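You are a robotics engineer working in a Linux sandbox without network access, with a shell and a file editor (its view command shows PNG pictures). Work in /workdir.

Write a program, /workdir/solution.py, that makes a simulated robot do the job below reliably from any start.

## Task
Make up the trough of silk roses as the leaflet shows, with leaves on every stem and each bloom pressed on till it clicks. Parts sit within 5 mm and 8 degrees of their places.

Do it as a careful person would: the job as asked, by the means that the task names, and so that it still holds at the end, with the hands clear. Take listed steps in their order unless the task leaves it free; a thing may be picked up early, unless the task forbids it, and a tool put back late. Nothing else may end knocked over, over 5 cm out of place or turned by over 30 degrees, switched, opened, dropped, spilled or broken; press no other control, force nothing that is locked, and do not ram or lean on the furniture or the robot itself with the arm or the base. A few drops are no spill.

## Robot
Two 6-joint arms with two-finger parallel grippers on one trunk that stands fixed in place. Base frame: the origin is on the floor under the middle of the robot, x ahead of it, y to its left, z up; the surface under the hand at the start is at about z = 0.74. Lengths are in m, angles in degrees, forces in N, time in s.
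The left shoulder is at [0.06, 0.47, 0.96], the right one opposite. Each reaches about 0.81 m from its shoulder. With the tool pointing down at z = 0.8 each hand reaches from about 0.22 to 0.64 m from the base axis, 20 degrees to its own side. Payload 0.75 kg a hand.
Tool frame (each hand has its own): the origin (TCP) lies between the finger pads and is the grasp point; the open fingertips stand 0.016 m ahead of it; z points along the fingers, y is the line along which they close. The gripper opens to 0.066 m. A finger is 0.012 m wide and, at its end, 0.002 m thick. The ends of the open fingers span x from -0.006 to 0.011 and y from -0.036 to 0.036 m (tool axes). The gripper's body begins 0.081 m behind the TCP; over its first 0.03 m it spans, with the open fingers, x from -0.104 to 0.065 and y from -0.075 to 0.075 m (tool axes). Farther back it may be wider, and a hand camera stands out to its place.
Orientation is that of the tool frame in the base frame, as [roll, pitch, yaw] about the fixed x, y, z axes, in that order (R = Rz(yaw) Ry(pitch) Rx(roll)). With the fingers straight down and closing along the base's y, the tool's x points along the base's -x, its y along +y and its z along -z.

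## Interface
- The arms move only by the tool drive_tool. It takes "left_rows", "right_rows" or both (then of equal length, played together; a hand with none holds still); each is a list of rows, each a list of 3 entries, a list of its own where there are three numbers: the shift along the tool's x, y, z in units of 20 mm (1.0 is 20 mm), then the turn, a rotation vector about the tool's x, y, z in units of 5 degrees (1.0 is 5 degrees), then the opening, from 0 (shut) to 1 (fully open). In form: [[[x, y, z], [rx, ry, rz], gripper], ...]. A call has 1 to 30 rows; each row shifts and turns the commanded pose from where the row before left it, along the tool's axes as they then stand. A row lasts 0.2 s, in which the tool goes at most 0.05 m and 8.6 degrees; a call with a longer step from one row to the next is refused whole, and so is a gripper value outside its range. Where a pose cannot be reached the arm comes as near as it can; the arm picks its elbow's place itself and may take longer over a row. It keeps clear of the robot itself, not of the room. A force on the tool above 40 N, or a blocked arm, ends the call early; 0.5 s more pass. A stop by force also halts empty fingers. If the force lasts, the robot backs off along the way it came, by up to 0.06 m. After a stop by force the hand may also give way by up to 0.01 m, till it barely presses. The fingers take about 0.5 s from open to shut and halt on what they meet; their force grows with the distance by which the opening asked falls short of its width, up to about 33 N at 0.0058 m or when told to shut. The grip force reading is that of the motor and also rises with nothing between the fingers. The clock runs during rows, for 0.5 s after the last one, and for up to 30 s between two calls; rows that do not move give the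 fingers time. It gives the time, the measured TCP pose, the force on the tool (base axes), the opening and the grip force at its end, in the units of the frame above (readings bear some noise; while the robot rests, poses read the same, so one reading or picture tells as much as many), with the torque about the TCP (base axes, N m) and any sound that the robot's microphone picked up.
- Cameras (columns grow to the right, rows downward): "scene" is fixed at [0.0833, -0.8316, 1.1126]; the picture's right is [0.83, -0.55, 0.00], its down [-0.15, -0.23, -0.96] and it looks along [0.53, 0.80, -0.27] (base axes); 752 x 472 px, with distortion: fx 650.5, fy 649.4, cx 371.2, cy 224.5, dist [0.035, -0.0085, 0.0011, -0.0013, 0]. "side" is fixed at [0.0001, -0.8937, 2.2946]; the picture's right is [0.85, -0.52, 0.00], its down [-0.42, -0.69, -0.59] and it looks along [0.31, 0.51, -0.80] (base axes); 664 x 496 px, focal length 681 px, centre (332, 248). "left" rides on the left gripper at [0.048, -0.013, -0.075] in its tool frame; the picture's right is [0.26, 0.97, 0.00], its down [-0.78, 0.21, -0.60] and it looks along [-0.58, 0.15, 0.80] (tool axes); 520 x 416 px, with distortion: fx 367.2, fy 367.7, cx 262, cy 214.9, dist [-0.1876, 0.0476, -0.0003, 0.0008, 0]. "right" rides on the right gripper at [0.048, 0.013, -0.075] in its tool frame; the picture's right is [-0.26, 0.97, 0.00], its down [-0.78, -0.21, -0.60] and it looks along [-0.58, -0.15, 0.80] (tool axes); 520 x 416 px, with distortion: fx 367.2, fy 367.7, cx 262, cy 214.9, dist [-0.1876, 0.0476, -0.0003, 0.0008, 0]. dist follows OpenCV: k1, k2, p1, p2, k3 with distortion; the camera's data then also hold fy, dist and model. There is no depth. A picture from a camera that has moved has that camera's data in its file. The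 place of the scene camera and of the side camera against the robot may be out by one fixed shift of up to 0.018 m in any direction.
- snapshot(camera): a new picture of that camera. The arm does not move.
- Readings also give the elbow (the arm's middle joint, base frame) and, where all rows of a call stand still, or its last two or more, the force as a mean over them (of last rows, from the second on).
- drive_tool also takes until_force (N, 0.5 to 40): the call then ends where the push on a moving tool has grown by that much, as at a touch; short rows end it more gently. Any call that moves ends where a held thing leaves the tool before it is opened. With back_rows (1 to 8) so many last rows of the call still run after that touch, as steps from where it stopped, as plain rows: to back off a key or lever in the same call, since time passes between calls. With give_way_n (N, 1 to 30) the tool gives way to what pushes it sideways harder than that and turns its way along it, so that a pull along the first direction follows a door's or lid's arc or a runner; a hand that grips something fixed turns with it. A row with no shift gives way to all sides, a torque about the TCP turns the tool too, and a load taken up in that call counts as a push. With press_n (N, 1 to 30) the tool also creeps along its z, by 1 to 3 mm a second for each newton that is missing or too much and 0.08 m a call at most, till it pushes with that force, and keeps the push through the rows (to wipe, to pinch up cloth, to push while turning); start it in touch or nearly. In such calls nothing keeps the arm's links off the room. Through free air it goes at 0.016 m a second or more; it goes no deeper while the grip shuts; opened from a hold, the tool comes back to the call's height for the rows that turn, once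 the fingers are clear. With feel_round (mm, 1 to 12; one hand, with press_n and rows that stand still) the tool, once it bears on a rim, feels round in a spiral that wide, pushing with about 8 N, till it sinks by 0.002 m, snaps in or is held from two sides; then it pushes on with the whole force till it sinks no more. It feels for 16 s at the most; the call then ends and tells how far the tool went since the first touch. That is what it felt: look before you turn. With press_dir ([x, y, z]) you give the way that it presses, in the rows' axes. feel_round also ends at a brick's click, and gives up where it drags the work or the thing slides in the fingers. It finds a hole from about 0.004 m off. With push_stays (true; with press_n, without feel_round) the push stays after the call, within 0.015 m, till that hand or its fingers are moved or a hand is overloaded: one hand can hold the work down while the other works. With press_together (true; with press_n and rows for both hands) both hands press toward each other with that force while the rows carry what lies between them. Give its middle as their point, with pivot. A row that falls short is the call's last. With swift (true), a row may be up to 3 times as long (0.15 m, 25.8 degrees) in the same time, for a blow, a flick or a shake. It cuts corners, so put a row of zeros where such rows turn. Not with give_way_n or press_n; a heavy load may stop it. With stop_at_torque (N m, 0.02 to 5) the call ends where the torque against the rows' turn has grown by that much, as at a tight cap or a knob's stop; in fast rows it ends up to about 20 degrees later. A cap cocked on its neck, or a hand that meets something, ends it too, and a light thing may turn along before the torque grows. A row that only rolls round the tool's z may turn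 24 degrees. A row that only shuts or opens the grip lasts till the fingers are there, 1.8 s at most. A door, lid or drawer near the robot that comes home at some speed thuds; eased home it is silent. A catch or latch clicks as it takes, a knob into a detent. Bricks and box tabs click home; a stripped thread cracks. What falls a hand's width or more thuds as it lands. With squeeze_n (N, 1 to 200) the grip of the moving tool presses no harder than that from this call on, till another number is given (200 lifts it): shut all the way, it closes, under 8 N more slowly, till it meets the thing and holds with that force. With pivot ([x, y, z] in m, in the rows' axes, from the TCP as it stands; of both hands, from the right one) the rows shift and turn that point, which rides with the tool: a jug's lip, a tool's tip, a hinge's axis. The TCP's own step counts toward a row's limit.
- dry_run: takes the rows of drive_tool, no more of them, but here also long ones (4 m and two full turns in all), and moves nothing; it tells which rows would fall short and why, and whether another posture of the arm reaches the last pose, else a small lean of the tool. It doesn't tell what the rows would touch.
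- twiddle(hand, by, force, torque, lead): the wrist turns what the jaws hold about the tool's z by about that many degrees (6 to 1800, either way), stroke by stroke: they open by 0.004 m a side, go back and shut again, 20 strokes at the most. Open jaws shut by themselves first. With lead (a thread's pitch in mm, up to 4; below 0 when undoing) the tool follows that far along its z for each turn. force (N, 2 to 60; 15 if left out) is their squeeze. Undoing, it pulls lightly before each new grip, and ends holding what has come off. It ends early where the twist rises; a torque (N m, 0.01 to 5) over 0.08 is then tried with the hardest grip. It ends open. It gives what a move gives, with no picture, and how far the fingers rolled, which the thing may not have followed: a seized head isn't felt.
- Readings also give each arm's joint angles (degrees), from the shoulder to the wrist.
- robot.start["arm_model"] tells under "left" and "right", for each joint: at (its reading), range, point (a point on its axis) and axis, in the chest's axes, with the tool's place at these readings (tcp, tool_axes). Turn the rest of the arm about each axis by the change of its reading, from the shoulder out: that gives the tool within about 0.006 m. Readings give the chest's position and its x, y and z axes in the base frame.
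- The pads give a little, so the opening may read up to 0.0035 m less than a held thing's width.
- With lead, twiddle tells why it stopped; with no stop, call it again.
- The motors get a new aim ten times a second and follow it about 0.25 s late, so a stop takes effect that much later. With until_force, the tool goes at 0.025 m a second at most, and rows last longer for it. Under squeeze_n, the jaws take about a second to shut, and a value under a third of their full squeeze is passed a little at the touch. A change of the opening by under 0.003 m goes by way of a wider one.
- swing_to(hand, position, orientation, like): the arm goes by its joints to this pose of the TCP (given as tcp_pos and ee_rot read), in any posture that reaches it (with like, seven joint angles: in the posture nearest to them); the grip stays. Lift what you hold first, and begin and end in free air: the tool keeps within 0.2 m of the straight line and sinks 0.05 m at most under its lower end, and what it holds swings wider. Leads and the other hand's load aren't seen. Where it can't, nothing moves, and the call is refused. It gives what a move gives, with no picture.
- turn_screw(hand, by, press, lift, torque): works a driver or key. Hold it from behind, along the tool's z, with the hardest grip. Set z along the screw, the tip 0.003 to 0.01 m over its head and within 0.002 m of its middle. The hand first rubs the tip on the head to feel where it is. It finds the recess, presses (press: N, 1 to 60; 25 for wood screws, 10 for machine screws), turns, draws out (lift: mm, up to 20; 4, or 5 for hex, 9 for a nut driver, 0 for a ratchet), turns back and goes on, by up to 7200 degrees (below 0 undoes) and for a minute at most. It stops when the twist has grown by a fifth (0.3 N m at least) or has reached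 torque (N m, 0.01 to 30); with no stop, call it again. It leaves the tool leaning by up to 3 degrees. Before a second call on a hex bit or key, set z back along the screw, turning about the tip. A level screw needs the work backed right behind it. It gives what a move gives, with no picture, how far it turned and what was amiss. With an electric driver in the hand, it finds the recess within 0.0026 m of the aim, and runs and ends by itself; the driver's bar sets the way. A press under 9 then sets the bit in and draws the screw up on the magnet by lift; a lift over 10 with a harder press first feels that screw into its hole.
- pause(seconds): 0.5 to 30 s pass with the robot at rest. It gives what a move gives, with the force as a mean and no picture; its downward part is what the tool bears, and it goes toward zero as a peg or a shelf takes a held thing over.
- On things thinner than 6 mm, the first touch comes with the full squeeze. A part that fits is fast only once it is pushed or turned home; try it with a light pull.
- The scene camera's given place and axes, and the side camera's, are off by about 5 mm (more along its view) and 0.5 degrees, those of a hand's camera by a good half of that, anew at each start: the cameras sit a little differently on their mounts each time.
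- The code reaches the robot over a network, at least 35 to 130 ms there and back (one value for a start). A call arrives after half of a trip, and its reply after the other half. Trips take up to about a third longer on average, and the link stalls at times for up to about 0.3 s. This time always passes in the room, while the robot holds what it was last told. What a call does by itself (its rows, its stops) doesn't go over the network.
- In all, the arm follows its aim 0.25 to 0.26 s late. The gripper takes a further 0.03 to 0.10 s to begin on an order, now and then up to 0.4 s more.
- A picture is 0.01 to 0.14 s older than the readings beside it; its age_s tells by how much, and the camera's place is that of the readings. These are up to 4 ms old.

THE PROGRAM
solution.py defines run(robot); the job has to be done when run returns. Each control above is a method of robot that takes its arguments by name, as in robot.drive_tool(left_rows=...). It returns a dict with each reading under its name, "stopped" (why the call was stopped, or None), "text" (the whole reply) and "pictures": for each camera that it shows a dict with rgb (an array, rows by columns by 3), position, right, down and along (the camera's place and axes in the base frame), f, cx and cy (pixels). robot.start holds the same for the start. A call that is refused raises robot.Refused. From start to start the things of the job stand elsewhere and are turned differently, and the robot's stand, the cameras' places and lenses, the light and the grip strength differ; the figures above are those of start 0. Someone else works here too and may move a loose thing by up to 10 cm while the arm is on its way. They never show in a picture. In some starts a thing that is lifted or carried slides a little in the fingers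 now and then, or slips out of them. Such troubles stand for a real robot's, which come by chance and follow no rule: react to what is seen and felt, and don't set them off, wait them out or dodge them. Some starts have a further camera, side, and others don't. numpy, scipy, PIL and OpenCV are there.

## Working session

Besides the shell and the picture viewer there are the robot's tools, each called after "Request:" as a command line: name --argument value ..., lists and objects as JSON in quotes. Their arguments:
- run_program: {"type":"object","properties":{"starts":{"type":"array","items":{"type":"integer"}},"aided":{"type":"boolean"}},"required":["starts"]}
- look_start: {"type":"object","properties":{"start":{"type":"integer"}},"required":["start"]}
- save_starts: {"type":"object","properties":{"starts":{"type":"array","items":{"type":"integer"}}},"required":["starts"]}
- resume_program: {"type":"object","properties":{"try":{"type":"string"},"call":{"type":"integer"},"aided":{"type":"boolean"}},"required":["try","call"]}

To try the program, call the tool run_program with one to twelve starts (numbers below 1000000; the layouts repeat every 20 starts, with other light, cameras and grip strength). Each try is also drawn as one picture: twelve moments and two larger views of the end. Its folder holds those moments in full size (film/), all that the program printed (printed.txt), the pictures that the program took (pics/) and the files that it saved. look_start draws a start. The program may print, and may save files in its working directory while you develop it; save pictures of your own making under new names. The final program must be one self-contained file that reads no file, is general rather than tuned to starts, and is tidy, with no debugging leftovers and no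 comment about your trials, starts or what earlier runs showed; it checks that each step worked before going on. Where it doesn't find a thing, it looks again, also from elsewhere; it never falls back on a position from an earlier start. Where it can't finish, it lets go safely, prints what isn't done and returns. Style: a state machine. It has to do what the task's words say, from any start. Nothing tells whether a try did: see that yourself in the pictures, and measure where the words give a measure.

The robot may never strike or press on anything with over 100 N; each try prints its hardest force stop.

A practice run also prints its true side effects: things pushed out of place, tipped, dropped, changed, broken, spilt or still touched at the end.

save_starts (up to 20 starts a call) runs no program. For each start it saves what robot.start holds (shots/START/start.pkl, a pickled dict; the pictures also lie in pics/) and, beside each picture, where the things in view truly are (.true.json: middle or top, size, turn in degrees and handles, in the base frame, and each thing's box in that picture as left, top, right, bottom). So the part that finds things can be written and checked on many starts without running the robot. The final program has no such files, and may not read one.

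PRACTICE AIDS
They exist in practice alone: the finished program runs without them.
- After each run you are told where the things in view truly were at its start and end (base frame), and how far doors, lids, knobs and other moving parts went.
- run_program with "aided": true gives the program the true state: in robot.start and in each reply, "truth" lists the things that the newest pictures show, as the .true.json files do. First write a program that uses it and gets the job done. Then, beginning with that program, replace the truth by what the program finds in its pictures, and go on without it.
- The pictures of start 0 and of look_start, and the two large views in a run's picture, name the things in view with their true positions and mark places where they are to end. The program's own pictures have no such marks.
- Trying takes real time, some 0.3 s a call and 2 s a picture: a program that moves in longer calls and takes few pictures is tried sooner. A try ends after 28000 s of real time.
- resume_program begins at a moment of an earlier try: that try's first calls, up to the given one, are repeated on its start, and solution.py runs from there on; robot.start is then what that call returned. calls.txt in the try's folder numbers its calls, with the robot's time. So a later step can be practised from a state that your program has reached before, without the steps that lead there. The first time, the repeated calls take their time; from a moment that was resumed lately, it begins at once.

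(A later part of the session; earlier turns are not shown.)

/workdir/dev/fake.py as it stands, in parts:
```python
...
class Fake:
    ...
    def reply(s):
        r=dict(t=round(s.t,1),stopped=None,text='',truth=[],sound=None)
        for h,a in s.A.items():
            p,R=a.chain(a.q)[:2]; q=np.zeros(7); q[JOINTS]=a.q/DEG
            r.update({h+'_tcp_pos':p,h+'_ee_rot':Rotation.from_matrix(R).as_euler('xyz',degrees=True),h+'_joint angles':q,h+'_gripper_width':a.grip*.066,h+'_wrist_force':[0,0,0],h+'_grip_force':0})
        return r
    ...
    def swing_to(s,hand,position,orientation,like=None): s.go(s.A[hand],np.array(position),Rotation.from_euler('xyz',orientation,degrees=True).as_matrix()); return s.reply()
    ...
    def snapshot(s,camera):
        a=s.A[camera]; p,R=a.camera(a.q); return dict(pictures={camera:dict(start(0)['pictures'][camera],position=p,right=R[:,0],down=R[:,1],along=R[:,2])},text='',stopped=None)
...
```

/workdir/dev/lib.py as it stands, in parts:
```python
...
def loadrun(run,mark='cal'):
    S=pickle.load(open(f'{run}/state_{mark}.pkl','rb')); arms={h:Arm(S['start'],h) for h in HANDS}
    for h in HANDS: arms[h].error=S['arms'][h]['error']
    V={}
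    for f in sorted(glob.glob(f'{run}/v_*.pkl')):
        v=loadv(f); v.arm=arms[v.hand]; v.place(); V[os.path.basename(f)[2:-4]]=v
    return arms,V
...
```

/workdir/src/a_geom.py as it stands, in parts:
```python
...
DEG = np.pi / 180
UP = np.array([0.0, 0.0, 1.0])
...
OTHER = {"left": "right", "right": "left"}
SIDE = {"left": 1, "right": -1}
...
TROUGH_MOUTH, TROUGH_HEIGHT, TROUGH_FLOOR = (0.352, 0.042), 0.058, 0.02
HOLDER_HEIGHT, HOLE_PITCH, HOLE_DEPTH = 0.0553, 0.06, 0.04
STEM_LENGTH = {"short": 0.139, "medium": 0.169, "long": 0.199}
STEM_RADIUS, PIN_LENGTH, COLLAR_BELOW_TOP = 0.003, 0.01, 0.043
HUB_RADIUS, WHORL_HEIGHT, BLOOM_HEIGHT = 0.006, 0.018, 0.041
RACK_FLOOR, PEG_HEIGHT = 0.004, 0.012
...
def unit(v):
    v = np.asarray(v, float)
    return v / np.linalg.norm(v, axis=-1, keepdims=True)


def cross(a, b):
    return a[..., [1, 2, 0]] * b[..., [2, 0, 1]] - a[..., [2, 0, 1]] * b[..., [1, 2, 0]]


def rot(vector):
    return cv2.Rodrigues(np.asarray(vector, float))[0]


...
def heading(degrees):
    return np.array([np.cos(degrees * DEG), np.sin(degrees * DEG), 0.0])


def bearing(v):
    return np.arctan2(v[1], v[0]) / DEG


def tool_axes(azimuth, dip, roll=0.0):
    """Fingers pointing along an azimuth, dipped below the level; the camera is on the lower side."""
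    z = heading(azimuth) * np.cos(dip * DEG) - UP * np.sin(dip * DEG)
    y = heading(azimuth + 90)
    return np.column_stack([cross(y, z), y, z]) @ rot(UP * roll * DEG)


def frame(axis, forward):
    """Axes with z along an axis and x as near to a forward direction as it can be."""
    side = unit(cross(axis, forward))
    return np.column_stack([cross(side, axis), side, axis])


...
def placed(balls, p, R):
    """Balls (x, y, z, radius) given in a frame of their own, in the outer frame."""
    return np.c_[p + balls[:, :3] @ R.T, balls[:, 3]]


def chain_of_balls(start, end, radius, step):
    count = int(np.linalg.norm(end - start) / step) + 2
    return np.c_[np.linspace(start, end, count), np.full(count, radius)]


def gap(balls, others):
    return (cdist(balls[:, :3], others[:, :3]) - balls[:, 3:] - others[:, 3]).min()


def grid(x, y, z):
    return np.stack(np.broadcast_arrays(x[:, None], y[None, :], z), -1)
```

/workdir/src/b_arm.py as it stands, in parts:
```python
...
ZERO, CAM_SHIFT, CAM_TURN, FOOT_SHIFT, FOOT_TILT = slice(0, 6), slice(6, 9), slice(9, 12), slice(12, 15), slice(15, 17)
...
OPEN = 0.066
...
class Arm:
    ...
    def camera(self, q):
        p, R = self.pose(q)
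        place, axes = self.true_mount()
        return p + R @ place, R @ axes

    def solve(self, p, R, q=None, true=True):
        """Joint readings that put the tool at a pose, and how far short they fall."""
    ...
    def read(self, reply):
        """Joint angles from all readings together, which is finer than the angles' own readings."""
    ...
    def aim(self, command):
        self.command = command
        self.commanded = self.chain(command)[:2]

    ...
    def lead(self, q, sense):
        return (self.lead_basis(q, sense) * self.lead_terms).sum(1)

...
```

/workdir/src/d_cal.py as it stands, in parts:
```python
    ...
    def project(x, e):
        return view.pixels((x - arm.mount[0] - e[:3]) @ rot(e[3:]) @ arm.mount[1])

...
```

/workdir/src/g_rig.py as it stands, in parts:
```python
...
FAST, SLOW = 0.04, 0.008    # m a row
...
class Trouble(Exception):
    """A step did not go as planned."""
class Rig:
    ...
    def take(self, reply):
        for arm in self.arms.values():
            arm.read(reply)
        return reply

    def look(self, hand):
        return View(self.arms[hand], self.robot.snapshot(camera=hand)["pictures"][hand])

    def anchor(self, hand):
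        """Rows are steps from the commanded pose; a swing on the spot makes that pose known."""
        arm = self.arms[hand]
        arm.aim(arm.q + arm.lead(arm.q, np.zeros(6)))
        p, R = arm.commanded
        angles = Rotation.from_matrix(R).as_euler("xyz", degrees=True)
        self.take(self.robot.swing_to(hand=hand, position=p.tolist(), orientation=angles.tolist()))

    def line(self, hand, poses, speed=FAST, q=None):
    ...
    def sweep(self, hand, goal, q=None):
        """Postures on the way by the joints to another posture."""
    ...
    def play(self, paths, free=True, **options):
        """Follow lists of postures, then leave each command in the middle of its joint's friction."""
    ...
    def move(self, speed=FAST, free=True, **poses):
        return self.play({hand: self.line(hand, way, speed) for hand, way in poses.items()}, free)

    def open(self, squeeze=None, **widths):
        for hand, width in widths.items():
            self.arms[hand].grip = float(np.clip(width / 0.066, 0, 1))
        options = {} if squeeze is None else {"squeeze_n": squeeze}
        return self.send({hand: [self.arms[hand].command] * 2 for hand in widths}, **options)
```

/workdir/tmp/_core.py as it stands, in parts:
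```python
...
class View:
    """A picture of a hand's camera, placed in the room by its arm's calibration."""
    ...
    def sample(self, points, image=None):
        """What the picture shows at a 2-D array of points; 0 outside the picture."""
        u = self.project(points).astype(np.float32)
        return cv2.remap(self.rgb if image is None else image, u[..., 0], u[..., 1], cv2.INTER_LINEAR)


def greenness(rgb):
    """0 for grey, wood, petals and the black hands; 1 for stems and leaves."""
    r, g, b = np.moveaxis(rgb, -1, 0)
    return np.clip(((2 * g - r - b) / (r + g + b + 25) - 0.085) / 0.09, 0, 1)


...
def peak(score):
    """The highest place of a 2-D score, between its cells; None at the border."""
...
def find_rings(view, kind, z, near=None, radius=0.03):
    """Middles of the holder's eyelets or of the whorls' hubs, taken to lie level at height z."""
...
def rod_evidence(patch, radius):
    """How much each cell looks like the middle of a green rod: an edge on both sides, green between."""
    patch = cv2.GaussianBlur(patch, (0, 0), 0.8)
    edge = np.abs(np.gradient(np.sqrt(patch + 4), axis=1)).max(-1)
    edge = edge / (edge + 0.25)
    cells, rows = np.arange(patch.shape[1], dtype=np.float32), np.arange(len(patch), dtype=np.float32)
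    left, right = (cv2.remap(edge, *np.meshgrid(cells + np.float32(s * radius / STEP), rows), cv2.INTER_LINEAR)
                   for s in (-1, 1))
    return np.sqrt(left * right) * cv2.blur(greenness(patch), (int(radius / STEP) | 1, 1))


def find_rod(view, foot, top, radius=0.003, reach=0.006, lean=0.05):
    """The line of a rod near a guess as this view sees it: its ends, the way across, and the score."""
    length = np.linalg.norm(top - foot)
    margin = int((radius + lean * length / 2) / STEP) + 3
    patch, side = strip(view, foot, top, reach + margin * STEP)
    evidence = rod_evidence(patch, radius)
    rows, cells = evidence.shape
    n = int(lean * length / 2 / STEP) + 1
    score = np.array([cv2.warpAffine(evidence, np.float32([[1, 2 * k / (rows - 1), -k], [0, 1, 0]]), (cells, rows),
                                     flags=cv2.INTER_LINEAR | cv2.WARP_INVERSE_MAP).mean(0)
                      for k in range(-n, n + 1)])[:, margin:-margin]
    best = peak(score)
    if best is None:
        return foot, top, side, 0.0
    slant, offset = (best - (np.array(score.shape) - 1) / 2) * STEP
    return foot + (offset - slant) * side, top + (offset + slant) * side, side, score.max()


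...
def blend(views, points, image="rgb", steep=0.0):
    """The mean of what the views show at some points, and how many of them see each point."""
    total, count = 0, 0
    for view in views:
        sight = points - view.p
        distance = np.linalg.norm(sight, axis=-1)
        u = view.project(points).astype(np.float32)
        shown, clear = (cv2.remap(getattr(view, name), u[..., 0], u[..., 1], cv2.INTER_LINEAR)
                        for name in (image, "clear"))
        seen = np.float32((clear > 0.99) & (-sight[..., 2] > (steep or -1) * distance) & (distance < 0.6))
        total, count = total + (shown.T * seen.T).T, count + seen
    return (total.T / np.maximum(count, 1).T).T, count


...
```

```bash
cd /workdir && cat > src/e_find.py <<'E'
# ---------------------------------------------------------------- parts

def ring_of_balls(radius, z, size):
    return np.array([[*(radius * heading(a) + z * UP), size] for a in range(0, 360, 40)])


def upright_frame(axis):
    """A part's own axes; for a lying part, x points down."""
    return frame(axis, heading(0) if abs(axis[2]) > 0.9 else -UP)


class Part:
    """A stem, whorl or bloom, by the middle of its lower end and its axis; in the tool's frame while held."""

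    def __init__(self, kind, sort, base, axis=UP):
        self.kind, self.sort, self.base, self.axis = kind, sort, base, axis
        self.arm = self.grip = self.slot = None
        if kind == "stem":
            self.length = STEM_LENGTH[sort]
            self.shape = chain_of_balls(0.003 * UP, (self.length - 0.003) * UP, 0.004, 0.006)
            self.rod = (STEM_RADIUS, 0.004, self.length - PIN_LENGTH)
        elif kind == "whorl":
            self.length = WHORL_HEIGHT
            self.shape = np.vstack([ring_of_balls(0.02, 0.003, 0.006), [0, 0, 0.01, 0.008]])
            self.rod = (HUB_RADIUS, 0.009, 0.0175)
        else:
            self.length = BLOOM_HEIGHT
            self.shape = np.vstack([ring_of_balls(0.016, 0.029, 0.01), [0, 0, 0.029, 0.012], [0, 0, 0.008, 0.008]])
            self.rod = (HUB_RADIUS, 0.001, 0.012)

    def __str__(self):
        return f"{self.sort} {self.kind}"

    def line(self):
        if self.arm is None:
            return self.base, self.axis
        p, R = self.arm.pose()
        return p + R @ self.base, R @ self.axis

    def put(self, base, axis):
        p, R = (np.zeros(3), np.eye(3)) if self.arm is None else self.arm.pose()
        self.base, self.axis = R.T @ (base - p), R.T @ unit(axis)

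    def change_hands(self, arm, grip=None):
        line = self.line()
        self.arm, self.grip = arm, grip
        self.put(*line)

    def balls(self):
        return placed(self.shape, self.base, upright_frame(self.axis))


# ---------------------------------------------------------------- measuring a part that is about where expected

STEP = 0.0004    # m a cell, across a rod


def rod_evidence(patch, radius):
    """How much each cell looks like the middle of a green rod: an edge on both sides, green between."""
    patch = cv2.GaussianBlur(patch, (0, 0), 0.8)
    edge = np.abs(np.gradient(np.sqrt(patch + 4), axis=1)).max(-1)
    edge = edge / (edge + 0.25)
    cells, rows = np.arange(patch.shape[1], dtype=np.float32), np.arange(len(patch), dtype=np.float32)
    left, right = (cv2.remap(edge, *np.meshgrid(cells + np.float32(s * radius / STEP), rows), cv2.INTER_LINEAR)
                   for s in (-1, 1))
    return np.sqrt(left * right) * cv2.blur(greenness(patch), (int(1.4 * radius / STEP) | 1, 1))


def find_rod(view, low, high, radius, reach, lean):
    """The line of a rod near a guess as this view sees it: its ends, the way across, and the score."""
    length = np.linalg.norm(high - low)
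    slants = int(lean * length / 2 / STEP) + 1
    margin = int(radius / STEP) + slants + 3
    side, n = unit(cross(high - low, view.p - low)), int(reach / STEP) + margin
    line = np.linspace(low, high, int(length / 0.001) + 2)
    evidence = rod_evidence(view.sample(line[:, None] + np.outer(np.arange(-n, n + 1) * STEP, side)), radius)
    rows, cells = evidence.shape
    score = np.array([cv2.warpAffine(evidence, np.float32([[1, 2 * k / (rows - 1), -k], [0, 1, 0]]), (cells, rows),
                                     flags=cv2.INTER_LINEAR | cv2.WARP_INVERSE_MAP).mean(0)
                      for k in range(-slants, slants + 1)])[:, margin:-margin]
    best = peak(np.pad(score, ((1, 1), (0, 0)), constant_values=0))
    if best is None:
        return low, high, side, 0.0
    slant, offset = (best - [slants + 1, n - margin]) * STEP
    return low + (offset - slant) * side, high + (offset + slant) * side, side, score.max()


def find_end(view, end, outward, radius, reach):
    """Where a green rod ends, near a guess on its line; None where that can't be seen."""
    sight = unit(end - view.p)
    side = unit(cross(outward, sight))
    along = np.arange(-reach - 0.004, reach + 0.004, STEP)
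    flanks = np.array([-1, 1]) * max(radius - 0.0017, 0.0003)
    points = end + along[:, None, None] * outward + np.outer(flanks, side)
    green, clear = view.sample(points, view.green).min(1), view.sample(points, view.clear).mean(1)
    step = np.convolve(green, np.repeat([-0.1, 0.1], 10), "valid")
    k = step.argmax() + 10
    if step.max() < 0.6 or clear[k + 6:k + 12].sum() < 3:
        return None
    face = np.sqrt(radius ** 2 - flanks[0] ** 2) / np.tan(np.arccos(abs(sight @ outward)))
    return end + (along[k] - STEP / 2 - face) * outward


def sight_part(view, part, reach, lean, end=None, hidden=0.0):
    """What a view tells of a part's line: (height on it, point seen, direction measured, its error)."""
    base, axis = part.line()
    radius, first, last = part.rod
    first = max(first, hidden)
    low, high, side, score = find_rod(view, base + first * axis, base + last * axis, radius, reach, lean)
    if score < 0.2:
        return []
    error = 0.0002 + 0.001 * np.linalg.norm(view.p - base) * (1 if part.kind == "stem" else 2)
    found = [(first, low, side, error), (last, high, side, error)]
    if end is not None:
        height, outward = (part.length, axis) if end == "top" else (0, -axis)
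        guess = base + height * axis
        guess = guess + side * ((low + (high - low) * (height - first) / (last - first) - guess) @ side)
        point = find_end(view, guess, outward, 0.002 if (part.kind, end) == ("stem", "top") else radius, 1.5 * reach)
        if point is not None:
            found.append((height, point, unit(cross(side, point - view.p)), 2 * error))
    return found


def adjust_part(part, sightings, pivot, shift, tilt):
    """Move a part's line to agree with sightings; it may shift (at a height) and tilt by about the given amounts."""
    base, axis = part.line()
    R = np.eye(3) if part.arm is None else part.arm.pose()[1]
    A = np.array([np.r_[way @ R, (height - pivot) * way @ R] / error for height, _, way, error in sightings])
    b = np.array([(point - base - height * axis) @ way / error for height, point, way, error in sightings])
    prior = np.diag(np.r_[shift, tilt] ** -2.0)
    prior[3:, 3:] += 1e8 * np.outer(axis @ R, axis @ R)
    change = np.zeros(6)
    for scale in (100, 6, 3, 3):
        trust = 1 / (1 + ((b - A @ change) / scale) ** 2)
        change = np.linalg.solve((A.T * trust) @ A + prior, (A.T * trust) @ b)
    turned = unit(axis + R @ change[3:])
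    part.put(base + R @ change[:3] + pivot * (axis - turned), turned)


def adjust_row(views, holes, spread):
    """The holder's six holes, from the eyelets seen near a guess that is good to about `spread`."""
    A, b = [], []
    for view in views:
        for ring in find_rings(view, "eyelet", holes[:, 2].mean(), holes.mean(0), 0.175):
            k = np.linalg.norm(holes - ring, axis=1).argmin()
            if np.linalg.norm(holes[k] - ring) < 0.022:
                error = 0.0002 + 0.0015 * np.linalg.norm(ring - view.p)
                for way in frame(unit(ring - view.p), UP).T[:2]:
                    A.append(np.r_[(1 - k / 5) * way, k / 5 * way] / error)
                    b.append((ring - holes[k]) @ way / error)
    if not A:
        return holes, 0
    A, b, along = np.array(A), np.array(b), unit(holes[5] - holes[0])
    prior = np.diag(np.tile(spread, 2) ** -2.0) + 1e8 * np.outer(np.r_[along, -along], np.r_[along, -along])
    change = np.zeros(6)
    for scale in (100, 5, 2, 2):
        trust = 1 / (1 + ((b - A @ change) / scale) ** 2)
        change = np.linalg.solve((A.T * trust) @ A + prior, (A.T * trust) @ b)
    holes = holes + np.linspace(change[:3], change[3:], 6)
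    return row_of_holes(holes.mean(0), holes[0] - holes[5]), len(b) // 2


def row_of_holes(middle, along):
    """Six holes, the leftmost first."""
    return middle + np.outer(np.arange(2.5, -3, -1) * HOLE_PITCH, unit(along) * np.sign(along[1]))


# ---------------------------------------------------------------- finding things anywhere on the table

def blend(views, points, image="rgb", elevations=(-90, 90)):
    """The mean of what the views show at some points, and how many of them see each point."""
    total, count = 0, 0
    low, high = np.sin(np.array(elevations) * DEG)
    for view in views:
        distance = np.linalg.norm(points - view.p, axis=-1)
        steep = (view.p[2] - points[..., 2]) / distance
        u = view.project(points).astype(np.float32)
        shown, clear = (cv2.remap(getattr(view, name), u[..., 0], u[..., 1], cv2.INTER_LINEAR)
                        for name in (image, "clear"))
        seen = np.float32((clear > 0.99) & (steep >= low) & (steep <= high) & (distance < 0.6))
        total, count = total + (shown.T * seen.T).T, count + seen
    return (total.T / np.maximum(count, 1).T).T, count


def summits(score, floor, apart):
    cells = np.argwhere((score > floor) & (score == maximum_filter(score, apart)))
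    found = []
    for cell in sorted(cells, key=lambda c: -score[tuple(c)]):
        if all(np.abs(cell - other).max() > apart / 2 for other in found):
            found.append(cell)
    return [tuple(cell) for cell in found]


def table_grid(z, step):
    return grid(np.arange(0.28, 0.8, step), np.arange(-0.6, 0.6, step), z)


def clusters(points, radius):
    groups = []
    for point in points:
        near = [g for g in groups if np.linalg.norm(np.mean(g, 0) - point) < radius]
        near[0].append(point) if near else groups.append([point])
    return [(np.median(g, 0), len(g)) for g in sorted(groups, key=len, reverse=True)]


def find_trough(views, board):
    """The holes as they will lie once the holder is in the trough: a light rim around a dark hollow."""
    def template(angle, step, size):
        cells = grid(*(np.arange(-n, n + 1) * step for n in size), 0) @ rot(UP * angle * DEG)
        beyond = np.abs(cells[..., :2]) - np.array(TROUGH_MOUTH) / 2
        weight = np.where(beyond.argmax(-1) == 0, 4, 1)
        rim, hollow = (weight * np.clip((0.004 - np.abs(beyond.max(-1) - at)) / step + 0.5, 0, 1) for at in (0.004, -0.004))
        return np.float32(rim / rim.sum() - hollow / hollow.sum())

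    def brightness(points):
        image, count = blend(views, points, elevations=(20, 90))
        return np.float32(np.log(np.where(count > 1, image[..., 0], 130) + 20)), greenness(image)

    points = table_grid(board + TROUGH_HEIGHT, 0.003)
    grey, green = brightness(points)
    plain = 1 - cv2.dilate(np.float32(cv2.blur(green, (7, 7)) > 0.8), np.ones((5, 5)))
    scores = {a: cv2.filter2D(grey, -1, template(a, 0.003, (63, 63))) * plain for a in np.arange(0, 180, 1.5)}
    angle = max(scores, key=lambda a: scores[a].max())
    middle = points[np.unravel_index(scores[angle].argmax(), grey.shape)]
    for _ in range(2):
        R = rot(UP * angle * DEG)
        grey = brightness(middle + grid(np.arange(-200, 201) * 0.001, np.arange(-40, 41) * 0.001, 0) @ R.T)[0]
        turns = np.arange(-1.5, 1.6, 0.25)
        score = np.array([cv2.matchTemplate(grey, template(a, 0.001, (192, 34)), cv2.TM_CCORR) for a in turns])
        k, i, _ = np.unravel_index(score.argmax(), score.shape)
        shift, turn = peak(score[k]), peak(score[:, i])
        if shift is None or turn is None or score.max() < 0.15:
            return None
        middle = middle + R @ np.r_[(shift - [8, 6]) * 0.001, 0]
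        angle += turns[0] + 0.25 * turn[0]
    return row_of_holes(middle + (TROUGH_FLOOR + HOLDER_HEIGHT - TROUGH_HEIGHT) * UP, heading(angle))


def find_holder(views, z):
    """The holder's holes, taken to lie at height z."""
    rings = [c for c, _ in clusters([c for view in views for c in find_rings(view, "eyelet", z)], 0.008)]
    rows = [row_of_holes((a + b) / 2, a - b) for a in rings for b in rings
            if abs(np.linalg.norm(a - b) - 5 * HOLE_PITCH) < 0.01]
    rows = [row for row in rows if (cdist(row, rings).min(1) < 0.006).sum() >= 4]
    return adjust_row(views, rows[0], [0.005, 0.005, 0.001])[0] if rows else None


def find_whorls(views, board):
    """Whorls that lie right side up."""
    hubs = clusters([c for view in views for c in find_rings(view, "hub", board + WHORL_HEIGHT)], 0.008)
    return [Part("whorl", "leaf", hub - WHORL_HEIGHT * UP) for hub, count in hubs if count > 1]


def stand_up(part, views, hidden=0.0):
    """Refine where an upright part stands; gives how many views saw it."""
    seen = [sight_part(view, part, 0.005, 0.03, hidden=hidden) for view in views
            if np.linalg.norm(view.p - part.base) < 0.45]
    if any(seen):
        adjust_part(part, sum(seen, []), part.rod[2], [0.004, 0.004, 1e-5], [1e-4] * 3)
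    return sum(map(bool, seen))


def find_stems(views, board):
    """Stems that stand in their racks: columns that are green from every side."""
    points = table_grid(board + 0.08, 0.002)
    green, count = blend(views, points, "green")
    found = []
    for cell in summits(cv2.blur(green * (count > 2), (2, 2)), 0.55, 9):
        stem = Part("stem", "short", points[cell] + (RACK_FLOOR - 0.08) * UP)
        if stand_up(stem, views, 0.045) > 2:
            heights = np.arange(0.05, 0.23, 0.001)
            green, count = blend(views, stem.base + heights[None, :, None] * UP, "green")
            length = heights[np.cumsum((green[0] - 0.6) * count[0]).argmax()]
            found += [Part("stem", sort, stem.base) for sort in STEM_LENGTH if abs(STEM_LENGTH[sort] - length) < 0.012
                      and green[0, heights < length].mean() > 0.75]
    return found


def petal_colour(rgb):
    ratio = (rgb[1] + 5) / (rgb[0] + 5)
    return "red" if ratio < 0.33 else "pink" if ratio < 0.74 else "cream"


def find_blooms(views, board):
    """Blooms that stand on their pegs: a small green calyx, and over it a disc of a hue of its own."""
    points = table_grid(board + PEG_HEIGHT + 0.005, 0.002)
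    green, count = blend(views, points, "green", (8, 42))
    green *= count > 2
    around = np.array([heading(a) for a in range(0, 360, 15)]) * np.array([0.006, 0.012, 0.019, 0.03])[:, None, None]
    found = []
    for cell in summits(cv2.blur(green, (3, 3)) - 2 * cv2.blur(green, (21, 21)), 0.25, 15):
        bloom = Part("bloom", None, points[cell] - 0.005 * UP)
        rgb = blend(views, bloom.base + 0.029 * UP + around, elevations=(15, 90))[0]
        hue = np.diff(np.log(rgb + 10))
        contrast = np.linalg.norm(hue[:3].mean(0) - hue[3], axis=-1)
        if np.median(contrast) > 0.035 and greenness(rgb[:3]).mean() < 0.15 and stand_up(bloom, views) > 1:
            bloom.sort = petal_colour(rgb[:2].mean((0, 1)))
            found.append(bloom)
    return found


E
cat > src/h_plan.py <<'E'
# ---------------------------------------------------------------- planning

# Where along a part the fingers take it (below 0: from its top), with which point of the pads, the tool's
# dips against the part in order of liking, the opening to come with, the widths that mean a hold, the squeeze.
Grip = namedtuple("Grip", "height point dips opening widths squeeze")
SHAFT = Grip(0.076, (0.002, 0, 0.004), (22, 30, 14, 38), 0.026, (0.0012, 0.008), 200)
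NECK = SHAFT._replace(height=-0.025)
HUB = Grip(0.016, (0.004, 0, 0.009), (42, 36, 50, 60), 0.03, (0.007, 0.016), 18)
PETALS = Grip(0.036, (0, 0, 0), (50, 42, 58, 35, 66), OPEN, (0.038, 0.057), 20)
CALYX = Grip(0.007, (0.004, 0, 0.009), (-12, -20), 0.026, (0.007, 0.016), 25)
# For each kind: the grip that fits it in place, and the two grips of a handover.
GRIPS = {"stem": (SHAFT, NECK, SHAFT), "whorl": (HUB, None, None), "bloom": (PETALS, PETALS, CALYX)}
# How far a part sinks from where it meets its seat until it is home.
TRAVEL = {"stem": HOLE_DEPTH, "whorl": COLLAR_BELOW_TOP, "bloom": PIN_LENGTH}
HOVER, BACK_OFF = 0.025, 0.055
REST = np.array([15, -20, 110, 0, 65, 0]) * DEG

Choice = namedtuple("Choice", "cost what posture")
NO_CHOICE = Choice(np.inf, None, None)


def hold_of(part, grip, dip):
    """A part's base and axis in the frame of a tool that grips it."""
    axis = -np.array([np.cos(dip * DEG), 0, np.sin(dip * DEG)])
    return np.array(grip.point) - grip.height % part.length * axis, axis


def tool_for(hold, base, axis, spin):
    """The tool's pose that has a held part at a place, with the fingers turned by `spin` about the part."""
    R = upright_frame(axis) @ rot(UP * spin * DEG) @ frame(hold[1], UP).T
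    return base - R @ hold[0], R


def raised(pose, height):
    return pose[0] + height * UP, pose[1]


def backed(pose, distance=BACK_OFF):
    return pose[0] - distance * pose[1][:, 2], pose[1]


class Scene:
    """What is known to be on the table."""

    def __init__(self, board):
        self.board = board
        self.trough = self.holes = None
        self.parts, self.stands = [], np.zeros((0, 4))

    def fitted(self, kind, slot):
        return next((part for part in self.parts if (part.kind, part.slot) == (kind, slot)), None)

    def mouth(self, kind, slot):
        """Where a part's base meets its seat."""
        if kind == "stem":
            return self.holes[slot]
        stem = self.fitted("stem", slot)
        return stem.base + stem.length * stem.axis

    def note_stands(self):
        """The racks under the stems and the pegs under the blooms."""
        stems = [part.base for part in self.parts if part.kind == "stem"]
        racks = [[*(a + b) / 2 + 0.012 * UP, 0.028] for a in stems for b in stems if np.linalg.norm(a - b) < 0.085]
        pegs = [[*part.base - 0.002 * UP, 0.012] for part in self.parts if part.kind == "bloom"]
        self.stands = np.unique(np.reshape(racks + pegs, (-1, 4)), axis=0)

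    def balls(self, skip=()):
        found = [self.stands] + [part.balls() for part in self.parts if part.arm is None and part not in skip]
        for holes, half, top, radius in ((self.trough, (0.188, 0.034), -0.017, 0.014), (self.holes, (0.175, 0.02), 0, 0.012)):
            if holes is not None and not any(holes is s for s in skip):
                x, y = (np.linspace(radius - h, h - radius, int(h / 0.009) + 1) for h in half)
                cells = np.vstack([grid(x, y, top - z).reshape(-1, 3) for z in (0.8 * radius, 0.036)])
                found.append(placed(np.c_[cells, np.full(len(cells), radius)], holes.mean(0), frame(UP, holes[0] - holes[5])))
        return np.vstack(found)


class Planner:
    """Chooses postures and ways that keep the arms clear of everything."""

    def __init__(self, rig, scene):
        self.rig, self.scene = rig, scene

    def load(self, arm):
        return [ball for part in self.scene.parts if part.arm is arm for ball in part.balls()]

    def other_arm(self, hand):
        arm = self.rig.arms[OTHER[hand]]
        return arm.balls(arm.q, arm.width, self.load(arm))

    def gaps(self, balls, obstacles):
        nearest = (cdist(balls[:, :3], obstacles[:, :3]) - obstacles[:, 3]).min(1)
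        return np.minimum(nearest, balls[:, 2] - self.scene.board) - balls[:, 3]

    def rate(self, arm, poses, width, obstacles):
        """What it costs to work through some poses, and the posture for the first of them."""
        postures, best = [arm.postures(*pose) for pose in poses], (np.inf, None)
        for first in postures[0] if all(postures) else []:
            way = np.array([min(some, key=lambda q: np.abs(q - first).max()) for some in postures])
            elbow, twist, wrist = np.abs(way + arm.error[ZERO])[:, 2:5].T / DEG
            cost = ((max(0, 26 - wrist.min()) / 10) ** 2 + (twist.max() / 130) ** 4 + (max(0, 50 - elbow.min()) / 14) ** 2
                    + np.abs(first - arm.q).max() / 6)
            if cost < best[0] and wrist.min() > 8 and np.ptp(way, axis=0).max() < 60 * DEG:
                gaps = np.min([self.gaps(arm.balls(q, width), obstacles) for q in way], 0)
                if gaps.min() > 0:
                    best = min(best, (cost + 3 * np.exp(-gaps / 0.004).sum(), first), key=lambda b: b[0])
        return best

    def best(self, hand, options, width, obstacles):
        """The best of some (cost, what, poses)."""
        best = NO_CHOICE
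        for cost, what, poses in sorted(options, key=lambda option: option[0]):
            if cost >= best.cost:
                break
            extra, posture = self.rate(self.rig.arms[hand], poses, width, obstacles)
            if cost + extra < best.cost:
                best = Choice(cost + extra, what, posture)
        return best

    def spins(self, hand, place):
        ahead = self.rig.arms[hand].azimuth(place)
        return [((turn / 70) ** 2, ahead + turn) for turn in range(-70, 71, 10)]

    def pick(self, hand, part, grip, dip):
        """How to turn the hand to take a part from where it is."""
        spins = self.spins(hand, part.base) if part.axis[2] > 0.9 else [(abs(s) / 20, s) for s in range(-45, 46, 15)]
        grasps = [(cost, spin, tool_for(hold_of(part, grip, dip), part.base, part.axis, spin)) for cost, spin in spins]
        options = [(cost, spin, [backed(pose), backed(pose, 0.025), pose, raised(pose, 0.05)]) for cost, spin, pose in grasps]
        return self.best(hand, options, grip.opening, self.scene.balls([part]))

    def fit(self, hand, kind, slot, grip, hold):
        """How to turn the hand to put a held part on its seat."""
        mouth, options = self.scene.mouth(kind, slot), []
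        for cost, spin in self.spins(hand, mouth):
            pose = tool_for(hold, mouth, UP, spin)
            home = raised(pose, -TRAVEL[kind])
            options.append((cost, spin, [raised(pose, HOVER + 0.01), pose, home, backed(home, 0.025), backed(home)]))
        return self.best(hand, options, grip.opening, self.scene.balls([self.scene.fitted("stem", slot)]))

    def fetch(self, parts, slot):
        """Which part to take for a seat, with which hand, grip, dip and spin, and whether to hand it over."""
        kind, best = parts[0].kind, NO_CHOICE
        direct, giving, taking = GRIPS[kind]
        ways = [(k / 4 + self.fit(hand, kind, slot, direct, hold_of(parts[0], direct, dip)).cost, hand, direct, dip, False)
                for hand in HANDS for k, dip in enumerate(direct.dips)]
        for hand in HANDS if giving else ():
            onward = 4 + self.fit(OTHER[hand], kind, slot, taking, hold_of(parts[0], taking, taking.dips[0])).cost
            ways += [(onward + k / 4, hand, giving, dip, True) for k, dip in enumerate(giving.dips)]
        for cost, hand, grip, dip, passing in sorted(ways, key=lambda way: way[0]):
            for part in parts if cost < best.cost else ():
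                pick = self.pick(hand, part, grip, dip)
                if cost + pick.cost < best.cost:
                    best = Choice(cost + pick.cost, (part, hand, grip, dip, pick.what, passing), pick.posture)
        return best

    def meeting(self, part, slot):
        """Where the holding hand offers a part, and the dip and spin with which the other takes it."""
        giver, grip, best = part.arm, GRIPS[part.kind][2], NO_CHOICE
        taker, obstacles = OTHER[giver.hand], self.scene.balls()
        dips = [(k / 4 + self.fit(taker, part.kind, slot, grip, hold_of(part, grip, dip)).cost, dip)
                for k, dip in enumerate(grip.dips)]
        height = self.scene.board + (0.11 if part.kind == "stem" else 0.2)
        for place in ([0.42, 0, height], [0.38, 0, height], [0.42, 0, height + 0.05]):
            for spin in SIDE[taker] * np.array([70, 85]):
                cost, posture = self.rate(giver, [tool_for((part.base, part.axis), place, UP, spin)], OPEN, obstacles)
                if cost < best.cost:
                    grasps = [(dip_cost, (dip, -spin), tool_for(hold_of(part, grip, dip), place, UP, -spin))
                              for dip_cost, dip in dips]
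                    take = self.best(taker, [(c, what, [backed(pose), pose]) for c, what, pose in grasps], grip.opening,
                                     np.vstack([obstacles, giver.balls(posture, giver.width)]))
                    if cost + take.cost < best.cost:
                        best = Choice(cost + take.cost, (*take.what, take.posture), posture)
        return best

    def outlook(self, hand, target, elevation, across=None, skip=(), keep_off=()):
        """A posture whose camera has a free view of a target, best at right angles to a given bearing."""
        arm, options = self.rig.arms[hand], []
        other = np.vstack([self.other_arm(hand), np.reshape(keep_off, (-1, 4))])
        screens = np.vstack([self.scene.balls(skip), other[np.linalg.norm(other[:, :3] - target, axis=1) > 0.03]])
        stems = np.vstack([np.ones((1, 4)) * [9, 9, 9, 0]] + [part.balls() for part in self.scene.parts if part.kind == "stem"
                                                             and part.arm is None and part not in skip])
        for azimuth in arm.azimuth(target) + np.arange(-48, 49, 8):
            for distance, tilt in ((0.18, 28), (0.22, 28), (0.2, 40), (0.26, 28)):
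                R = tool_axes(azimuth, elevation + tilt)
                p = target - distance * tool_axes(azimuth, elevation)[:, 2] - R @ (arm.mount[0] * [1, 0, 1])
                sight = unit(target - p - R @ arm.mount[0])
                before = gap(chain_of_balls(target - 0.02 * sight, target - 0.1 * sight, 0, 0.008), screens)
                behind = gap(chain_of_balls(target, target + 0.16 * sight * [1, 1, 0], 0, 0.008), stems)
                cost = 8 * (distance - 0.18) + 8 * np.exp(-max(before, 0) / 0.005) + 2 * np.exp(-max(behind, 0) / 0.005)
                options.append((cost + (0 if across is None else 3 * np.cos((azimuth - across) * DEG) ** 2), None, [(p, R)]))
        return self.best(hand, options, OPEN, np.vstack([self.scene.balls(), other + [0, 0, 0, 0.008]]))

    def route(self, hand, goal):
        """Postures to pass on a safe way to a goal, or None."""
        arm = self.rig.arms[hand]
        width, load = max(arm.width, arm.grip * OPEN), self.load(arm)
        obstacles = np.vstack([self.scene.balls(), self.other_arm(hand)])
        ends = [(arm.pose(q)[0], self.gaps(arm.balls(q, width, load), obstacles).min()) for q in (arm.q, goal)]
        legs = {}

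        def slack(a, b):
            """Room to spare along a leg; near the ends of the way less room is asked."""
            key = (a.tobytes(), b.tobytes())
            if key not in legs:
                legs[key] = np.inf
                for q in np.linspace(a, b, int(np.abs(b - a) @ [0.7, 0.7, 0.5, 0.15, 0.3, 0.1] / 0.02) + 2):
                    asked = min(0.022, *(room + 0.15 * np.linalg.norm(arm.pose(q)[0] - p) for p, room in ends)) - 0.003
                    legs[key] = min(legs[key], self.gaps(arm.balls(q, width, load), obstacles).min() - asked)
                    if legs[key] < 0:
                        break
            return legs[key]

        def asides(q):
            p, R = arm.pose(q)
            back = -heading(bearing(R[:, 2]))
            shifts = ((0.06, 0), (0.04, 0.07), (0.13, 0.03), (0, 0.08), (0.12, 0.12), (0.2, 0.06))
            reached = (arm.postures(p + up * UP + out * back, R) for up, out in shifts)
            return [[]] + [[min(some, key=lambda r: np.abs(r - q).max())] for some in reached if some]

        def length(way):
            return sum(np.abs(b - a) @ [1, 1, 0.7, 0.15, 0.3, 0.1] + 0.2 for a, b in zip(way, way[1:]))

        ways = [[arm.q, *first, *middle, *last, goal]
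                for first in asides(arm.q) for last in asides(goal) for middle in ([], [REST])]
        for way in sorted(ways, key=length):
            if min(room for _, room in ends[1:]) > -0.002 and all(slack(a, b) >= 0 for a, b in zip(way, way[1:])):
                return way[1:]
        return None

    def travel(self, hand, goal):
        """Go to a posture; the other arm makes room if it has to."""
        if goal is None:
            raise Trouble(f"no posture of the {hand} arm fits")
        way = self.route(hand, goal)
        if way is None and (aside := self.route(OTHER[hand], REST)) is not None:
            self.rig.follow(OTHER[hand], aside)
            way = self.route(hand, goal)
        if way is None:
            raise Trouble(f"no free way for the {hand} arm")
        self.rig.follow(hand, way)


E
python - <<'E'
s=open('src/a_geom.py').read()
s="from collections import namedtuple\n"+s
open('src/a_geom.py','w').write(s)
s=open('src/g_rig.py').read()
s=s.replace('''        for arm in self.arms.values():
            arm.read(reply)
        return reply

    def look(self, hand):
        return View(self.arms[hand], self.robot.snapshot(camera=hand)["pictures"][hand])
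''','''        for arm in self.arms.values():
            arm.read(reply)
        return self.listen(reply)

    def listen(self, reply):
        self.sounds += [line for line in reply["text"].split("\\n") if line.startswith("heard")]
        return reply

    def heard(self, *words):
        return any(word in sound for sound in self.sounds for word in words)

    def look(self, hand):
        return View(self.arms[hand], self.listen(self.robot.snapshot(camera=hand))["pictures"][hand])
''')
s=s.replace('''    def open(self''','''    def follow(self, hand, postures):
        """Go by the joints through some postures."""
        arm, path = self.arms[hand], []
        for q in postures:
            path += self.sweep(hand, q, path[-1] if path else None)
        self.play({hand: path})
        if np.abs(arm.q - path[-1]).max() > 20 * DEG:
            self.anchor(hand, path[-1])

    def settle(self, hand, pose, tolerance=0.0006):
        """Go to a pose near by, and correct until the tool is really there."""
        for _ in range(4):
            self.move(SLOW, **{hand: [pose]})
            if np.linalg.norm((self.arms[hand].pose()[0] - pose[0]) * [1, 1, 0.5]) < tolerance:
                break
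            tolerance *= 1.25

    def open(self''')
s=s.replace('''    def anchor(self, hand):
        """Rows are steps from the commanded pose; a swing on the spot makes that pose known."""
        arm = self.arms[hand]
        arm.aim(arm.q + arm.lead(arm.q, np.zeros(6)))
        p, R = arm.commanded
        angles = Rotation.from_matrix(R).as_euler("xyz", degrees=True)
        self.take(self.robot.swing_to(hand=hand, position=p.tolist(), orientation=angles.tolist()))''','''    def anchor(self, hand, q=None):
        """Rows are steps from the commanded pose; a swing, on the spot if need be, makes that pose known."""
        arm = self.arms[hand]
        q = arm.q if q is None else q
        arm.aim(q + arm.lead(q, np.zeros(6)))
        p, R = arm.commanded
        angles = Rotation.from_matrix(R).as_euler("xyz", degrees=True)
        self.take(self.robot.swing_to(hand=hand, position=p.tolist(), orientation=angles.tolist(),
                                      like=np.insert(q / DEG, 2, 0).tolist()))''')
s=s.replace("width / 0.066","width / OPEN")
open('src/g_rig.py','w').write(s)
E
cd dev; python - <<'E'
from lib import *
arms,V=loadrun('/workdir/runs/014_start2'); a=arms['left']
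for q in ([32,5,119,10,28,-15],[2,-3,131,45,34,-70],[42,2,124,-46,46,86],[19,-10,138,0,22,0],REST/DEG):
    q=np.array(q)*DEG; p,R=a.pose(q); c,Rc=a.camera(q); print(p,round(bearing(R[:,2])),round(np.arcsin(-R[2,2])/DEG),round(np.arcsin(R[2,1])/DEG),c,a.balls(q,OPEN)[:,2].min())
print([round(a.pose(np.array(q)*DEG)[0][2],2) for q in [[49,-5,115,13,37,8],[6,-42,145,39,60,16],[46,21,74,-17,74,135],[-2,26,70,20,107,-2],[70,18,80,-14,102,26],[42,28,62,4,94,-26],[32,33,56,-9,109,-58],[15,43,36,-3,106,-120],[26,36,49,12,86,-99],[25,36,44,25,84,-118],[-3,-15,125,32,48,-135],[22,-28,133,-25,55,-35]]])
E
```

```text
[0.4166 0.2326 0.9106] -43 61 -3 [0.3445 0.2743 0.9573] 0.8945688361321725
[0.4218 0.3808 0.9154] -46 54 -7 [0.3468 0.4264 0.9529] 0.8975048540522379
[0.4002 0.3075 0.916 ] 22 56 3 [0.3219 0.2675 0.9532] 0.900109945535107
[0.3847 0.3617 0.9073] -20 60 -2 [0.3015 0.3744 0.9522] 0.8919675592733071
[0.3866 0.3822 1.0802] -19 65 -2 [0.307  0.3904 1.1323] 1.0646764867432728
[np.float64(1.0), np.float64(1.0), np.float64(1.0), np.float64(1.0), np.float64(1.0), np.float64(1.0), np.float64(1.0), np.float64(1.0), np.float64(1.0), np.float64(1.05), np.float64(1.0), np.float64(1.0)]
```

```bash
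cd /workdir && ls -la . src dev | head -100 && wc -l src/* && cat dev/mk.sh
```

```text
.:
total 72
drwxr-xr-x  9 agent agent  4096 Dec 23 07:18 .
drwxr-xr-x 22 root  root   4096 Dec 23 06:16 ..
drwxr-xr-x  2 agent agent  4096 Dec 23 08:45 dev
drwxr-xr-x  2 agent agent  4096 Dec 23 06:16 pics
drwxr-xr-x 26 agent agent  4096 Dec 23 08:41 runs
drwxr-xr-x 22 agent agent  4096 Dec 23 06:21 shots
-rw-r--r--  1 agent agent 34092 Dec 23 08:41 solution.py
drwxr-xr-x  2 agent agent  4096 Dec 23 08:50 src
drwxr-xr-x  3 agent agent  4096 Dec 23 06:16 start0
drwxr-xr-x  4 agent agent  4096 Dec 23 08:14 tmp

dev:
total 204
drwxr-xr-x 2 agent agent 4096 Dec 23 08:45 .
drwxr-xr-x 9 agent agent 4096 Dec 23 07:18 ..
-rw-r--r-- 1 agent agent 1052 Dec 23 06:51 D.json
-rw-r--r-- 1 agent agent 2614 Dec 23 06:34 a2.py
-rw-r--r-- 1 agent agent 2942 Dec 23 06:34 a3.py
-rw-r--r-- 1 agent agent 3414 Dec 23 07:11 ba1.py
-rw-r--r-- 1 agent agent  742 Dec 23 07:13 ba2.py
-rw-r--r-- 1 agent agent 4109 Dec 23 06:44 base0.py
-rw-r--r-- 1 agent agent 2554 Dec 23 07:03 base1.py
-rw-r--r-- 1 agent agent 1761 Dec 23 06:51 cal2.py
-rw-r--r-- 1 agent agent  537 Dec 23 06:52 cal3.py
-rw-r--r-- 1 agent agent 2803 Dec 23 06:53 cal4.py
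-rw-r--r-- 1 agent agent  996 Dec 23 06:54 cal5.py
-rw-r--r-- 1 agent agent 8318 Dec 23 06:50 calfit.py
-rw-r--r-- 1 agent agent 1082 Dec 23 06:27 camlib.py
-rw-r--r-- 1 agent agent 5403 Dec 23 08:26 devbase.py
-rw-r--r-- 1 agent agent 1524 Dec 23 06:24 e1.py
-rw-r--r-- 1 agent agent  234 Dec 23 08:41 e10.py
-rw-r--r-- 1 agent agent  578 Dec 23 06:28 e2.py
-rw-r--r-- 1 agent agent 1107 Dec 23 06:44 e3.py
-rw-r--r-- 1 agent agent 2365 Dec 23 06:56 e4.py
-rw-r--r-- 1 agent agent 3813 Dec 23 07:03 e5.py
-rw-r--r-- 1 agent agent 1669 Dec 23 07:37 e6.py
-rw-r--r-- 1 agent agent 3085 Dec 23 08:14 e7.py
-rw-r--r-- 1 agent agent 3649 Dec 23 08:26 e8.py
-rw-r--r-- 1 agent agent 5690 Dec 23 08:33 e9.py
-rw-r--r-- 1 agent agent 2687 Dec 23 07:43 fake.py
-rw-r--r-- 1 agent agent 1471 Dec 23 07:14 fg1.py
-rw-r--r-- 1 agent agent 2110 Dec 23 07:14 fg2.py
-rw-r--r-- 1 agent agent 1280 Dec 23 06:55 fr1.py
-rw-r--r-- 1 agent agent 1940 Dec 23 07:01 fr2.py
-rw-r--r-- 1 agent agent  541 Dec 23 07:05 fr3.py
-rw-r--r-- 1 agent agent 1546 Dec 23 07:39 lib.py
-rwxr-xr-x 1 agent agent  140 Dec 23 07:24 mk.sh
-rw-r--r-- 1 agent agent  596 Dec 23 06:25 mont.py
-rw-r--r-- 1 agent agent  452 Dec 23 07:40 refix.py
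-rw-r--r-- 1 agent agent  862 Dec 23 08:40 s1.py
-rw-r--r-- 1 agent agent  793 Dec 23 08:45 s2.py
-rw-r--r-- 1 agent agent  841 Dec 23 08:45 s3.py
-rw-r--r-- 1 agent agent  831 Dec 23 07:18 t1.py
-rw-r--r-- 1 agent agent 3376 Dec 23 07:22 t2.py
-rw-r--r-- 1 agent agent 1393 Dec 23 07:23 t3.py
-rw-r--r-- 1 agent agent  471 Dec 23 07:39 t4.py
-rw-r--r-- 1 agent agent  934 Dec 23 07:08 v1.py
-rw-r--r-- 1 agent agent 1042 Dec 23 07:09 v2.py
-rw-r--r-- 1 agent agent 3092 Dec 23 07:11 vis1.py

src:
total 84
drwxr-xr-x 2 agent agent  4096 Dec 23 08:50 .
drwxr-xr-x 9 agent agent  4096 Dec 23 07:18 ..
-rw-r--r-- 1 agent agent  2606 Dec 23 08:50 a_geom.py
-rw-r--r-- 1 agent agent 10178 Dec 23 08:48 b_arm.py
-rw-r--r-- 1 agent agent  5100 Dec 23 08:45 c_view.py
-rw-r--r-- 1 agent agent  8209 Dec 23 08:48 d_cal.py
-rw-r--r-- 1 agent agent 14786 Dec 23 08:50 e_find.py
-rw-r--r-- 1 agent agent  6001 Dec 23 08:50 g_rig.py
-rw-r--r-- 1 agent agent 13506 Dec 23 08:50 h_plan.py
   91 src/a_geom.py
  198 src/b_arm.py
  109 src/c_view.py
  161 src/d_cal.py
  301 src/e_find.py
  136 src/g_rig.py
  241 src/h_plan.py
 1237 total
#!/bin/bash
cd /workdir; cat src/[a-y]_*.py dev/devbase.py "$@" > solution.py; python -c "import ast;ast.parse(open('solution.py').read())"
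```

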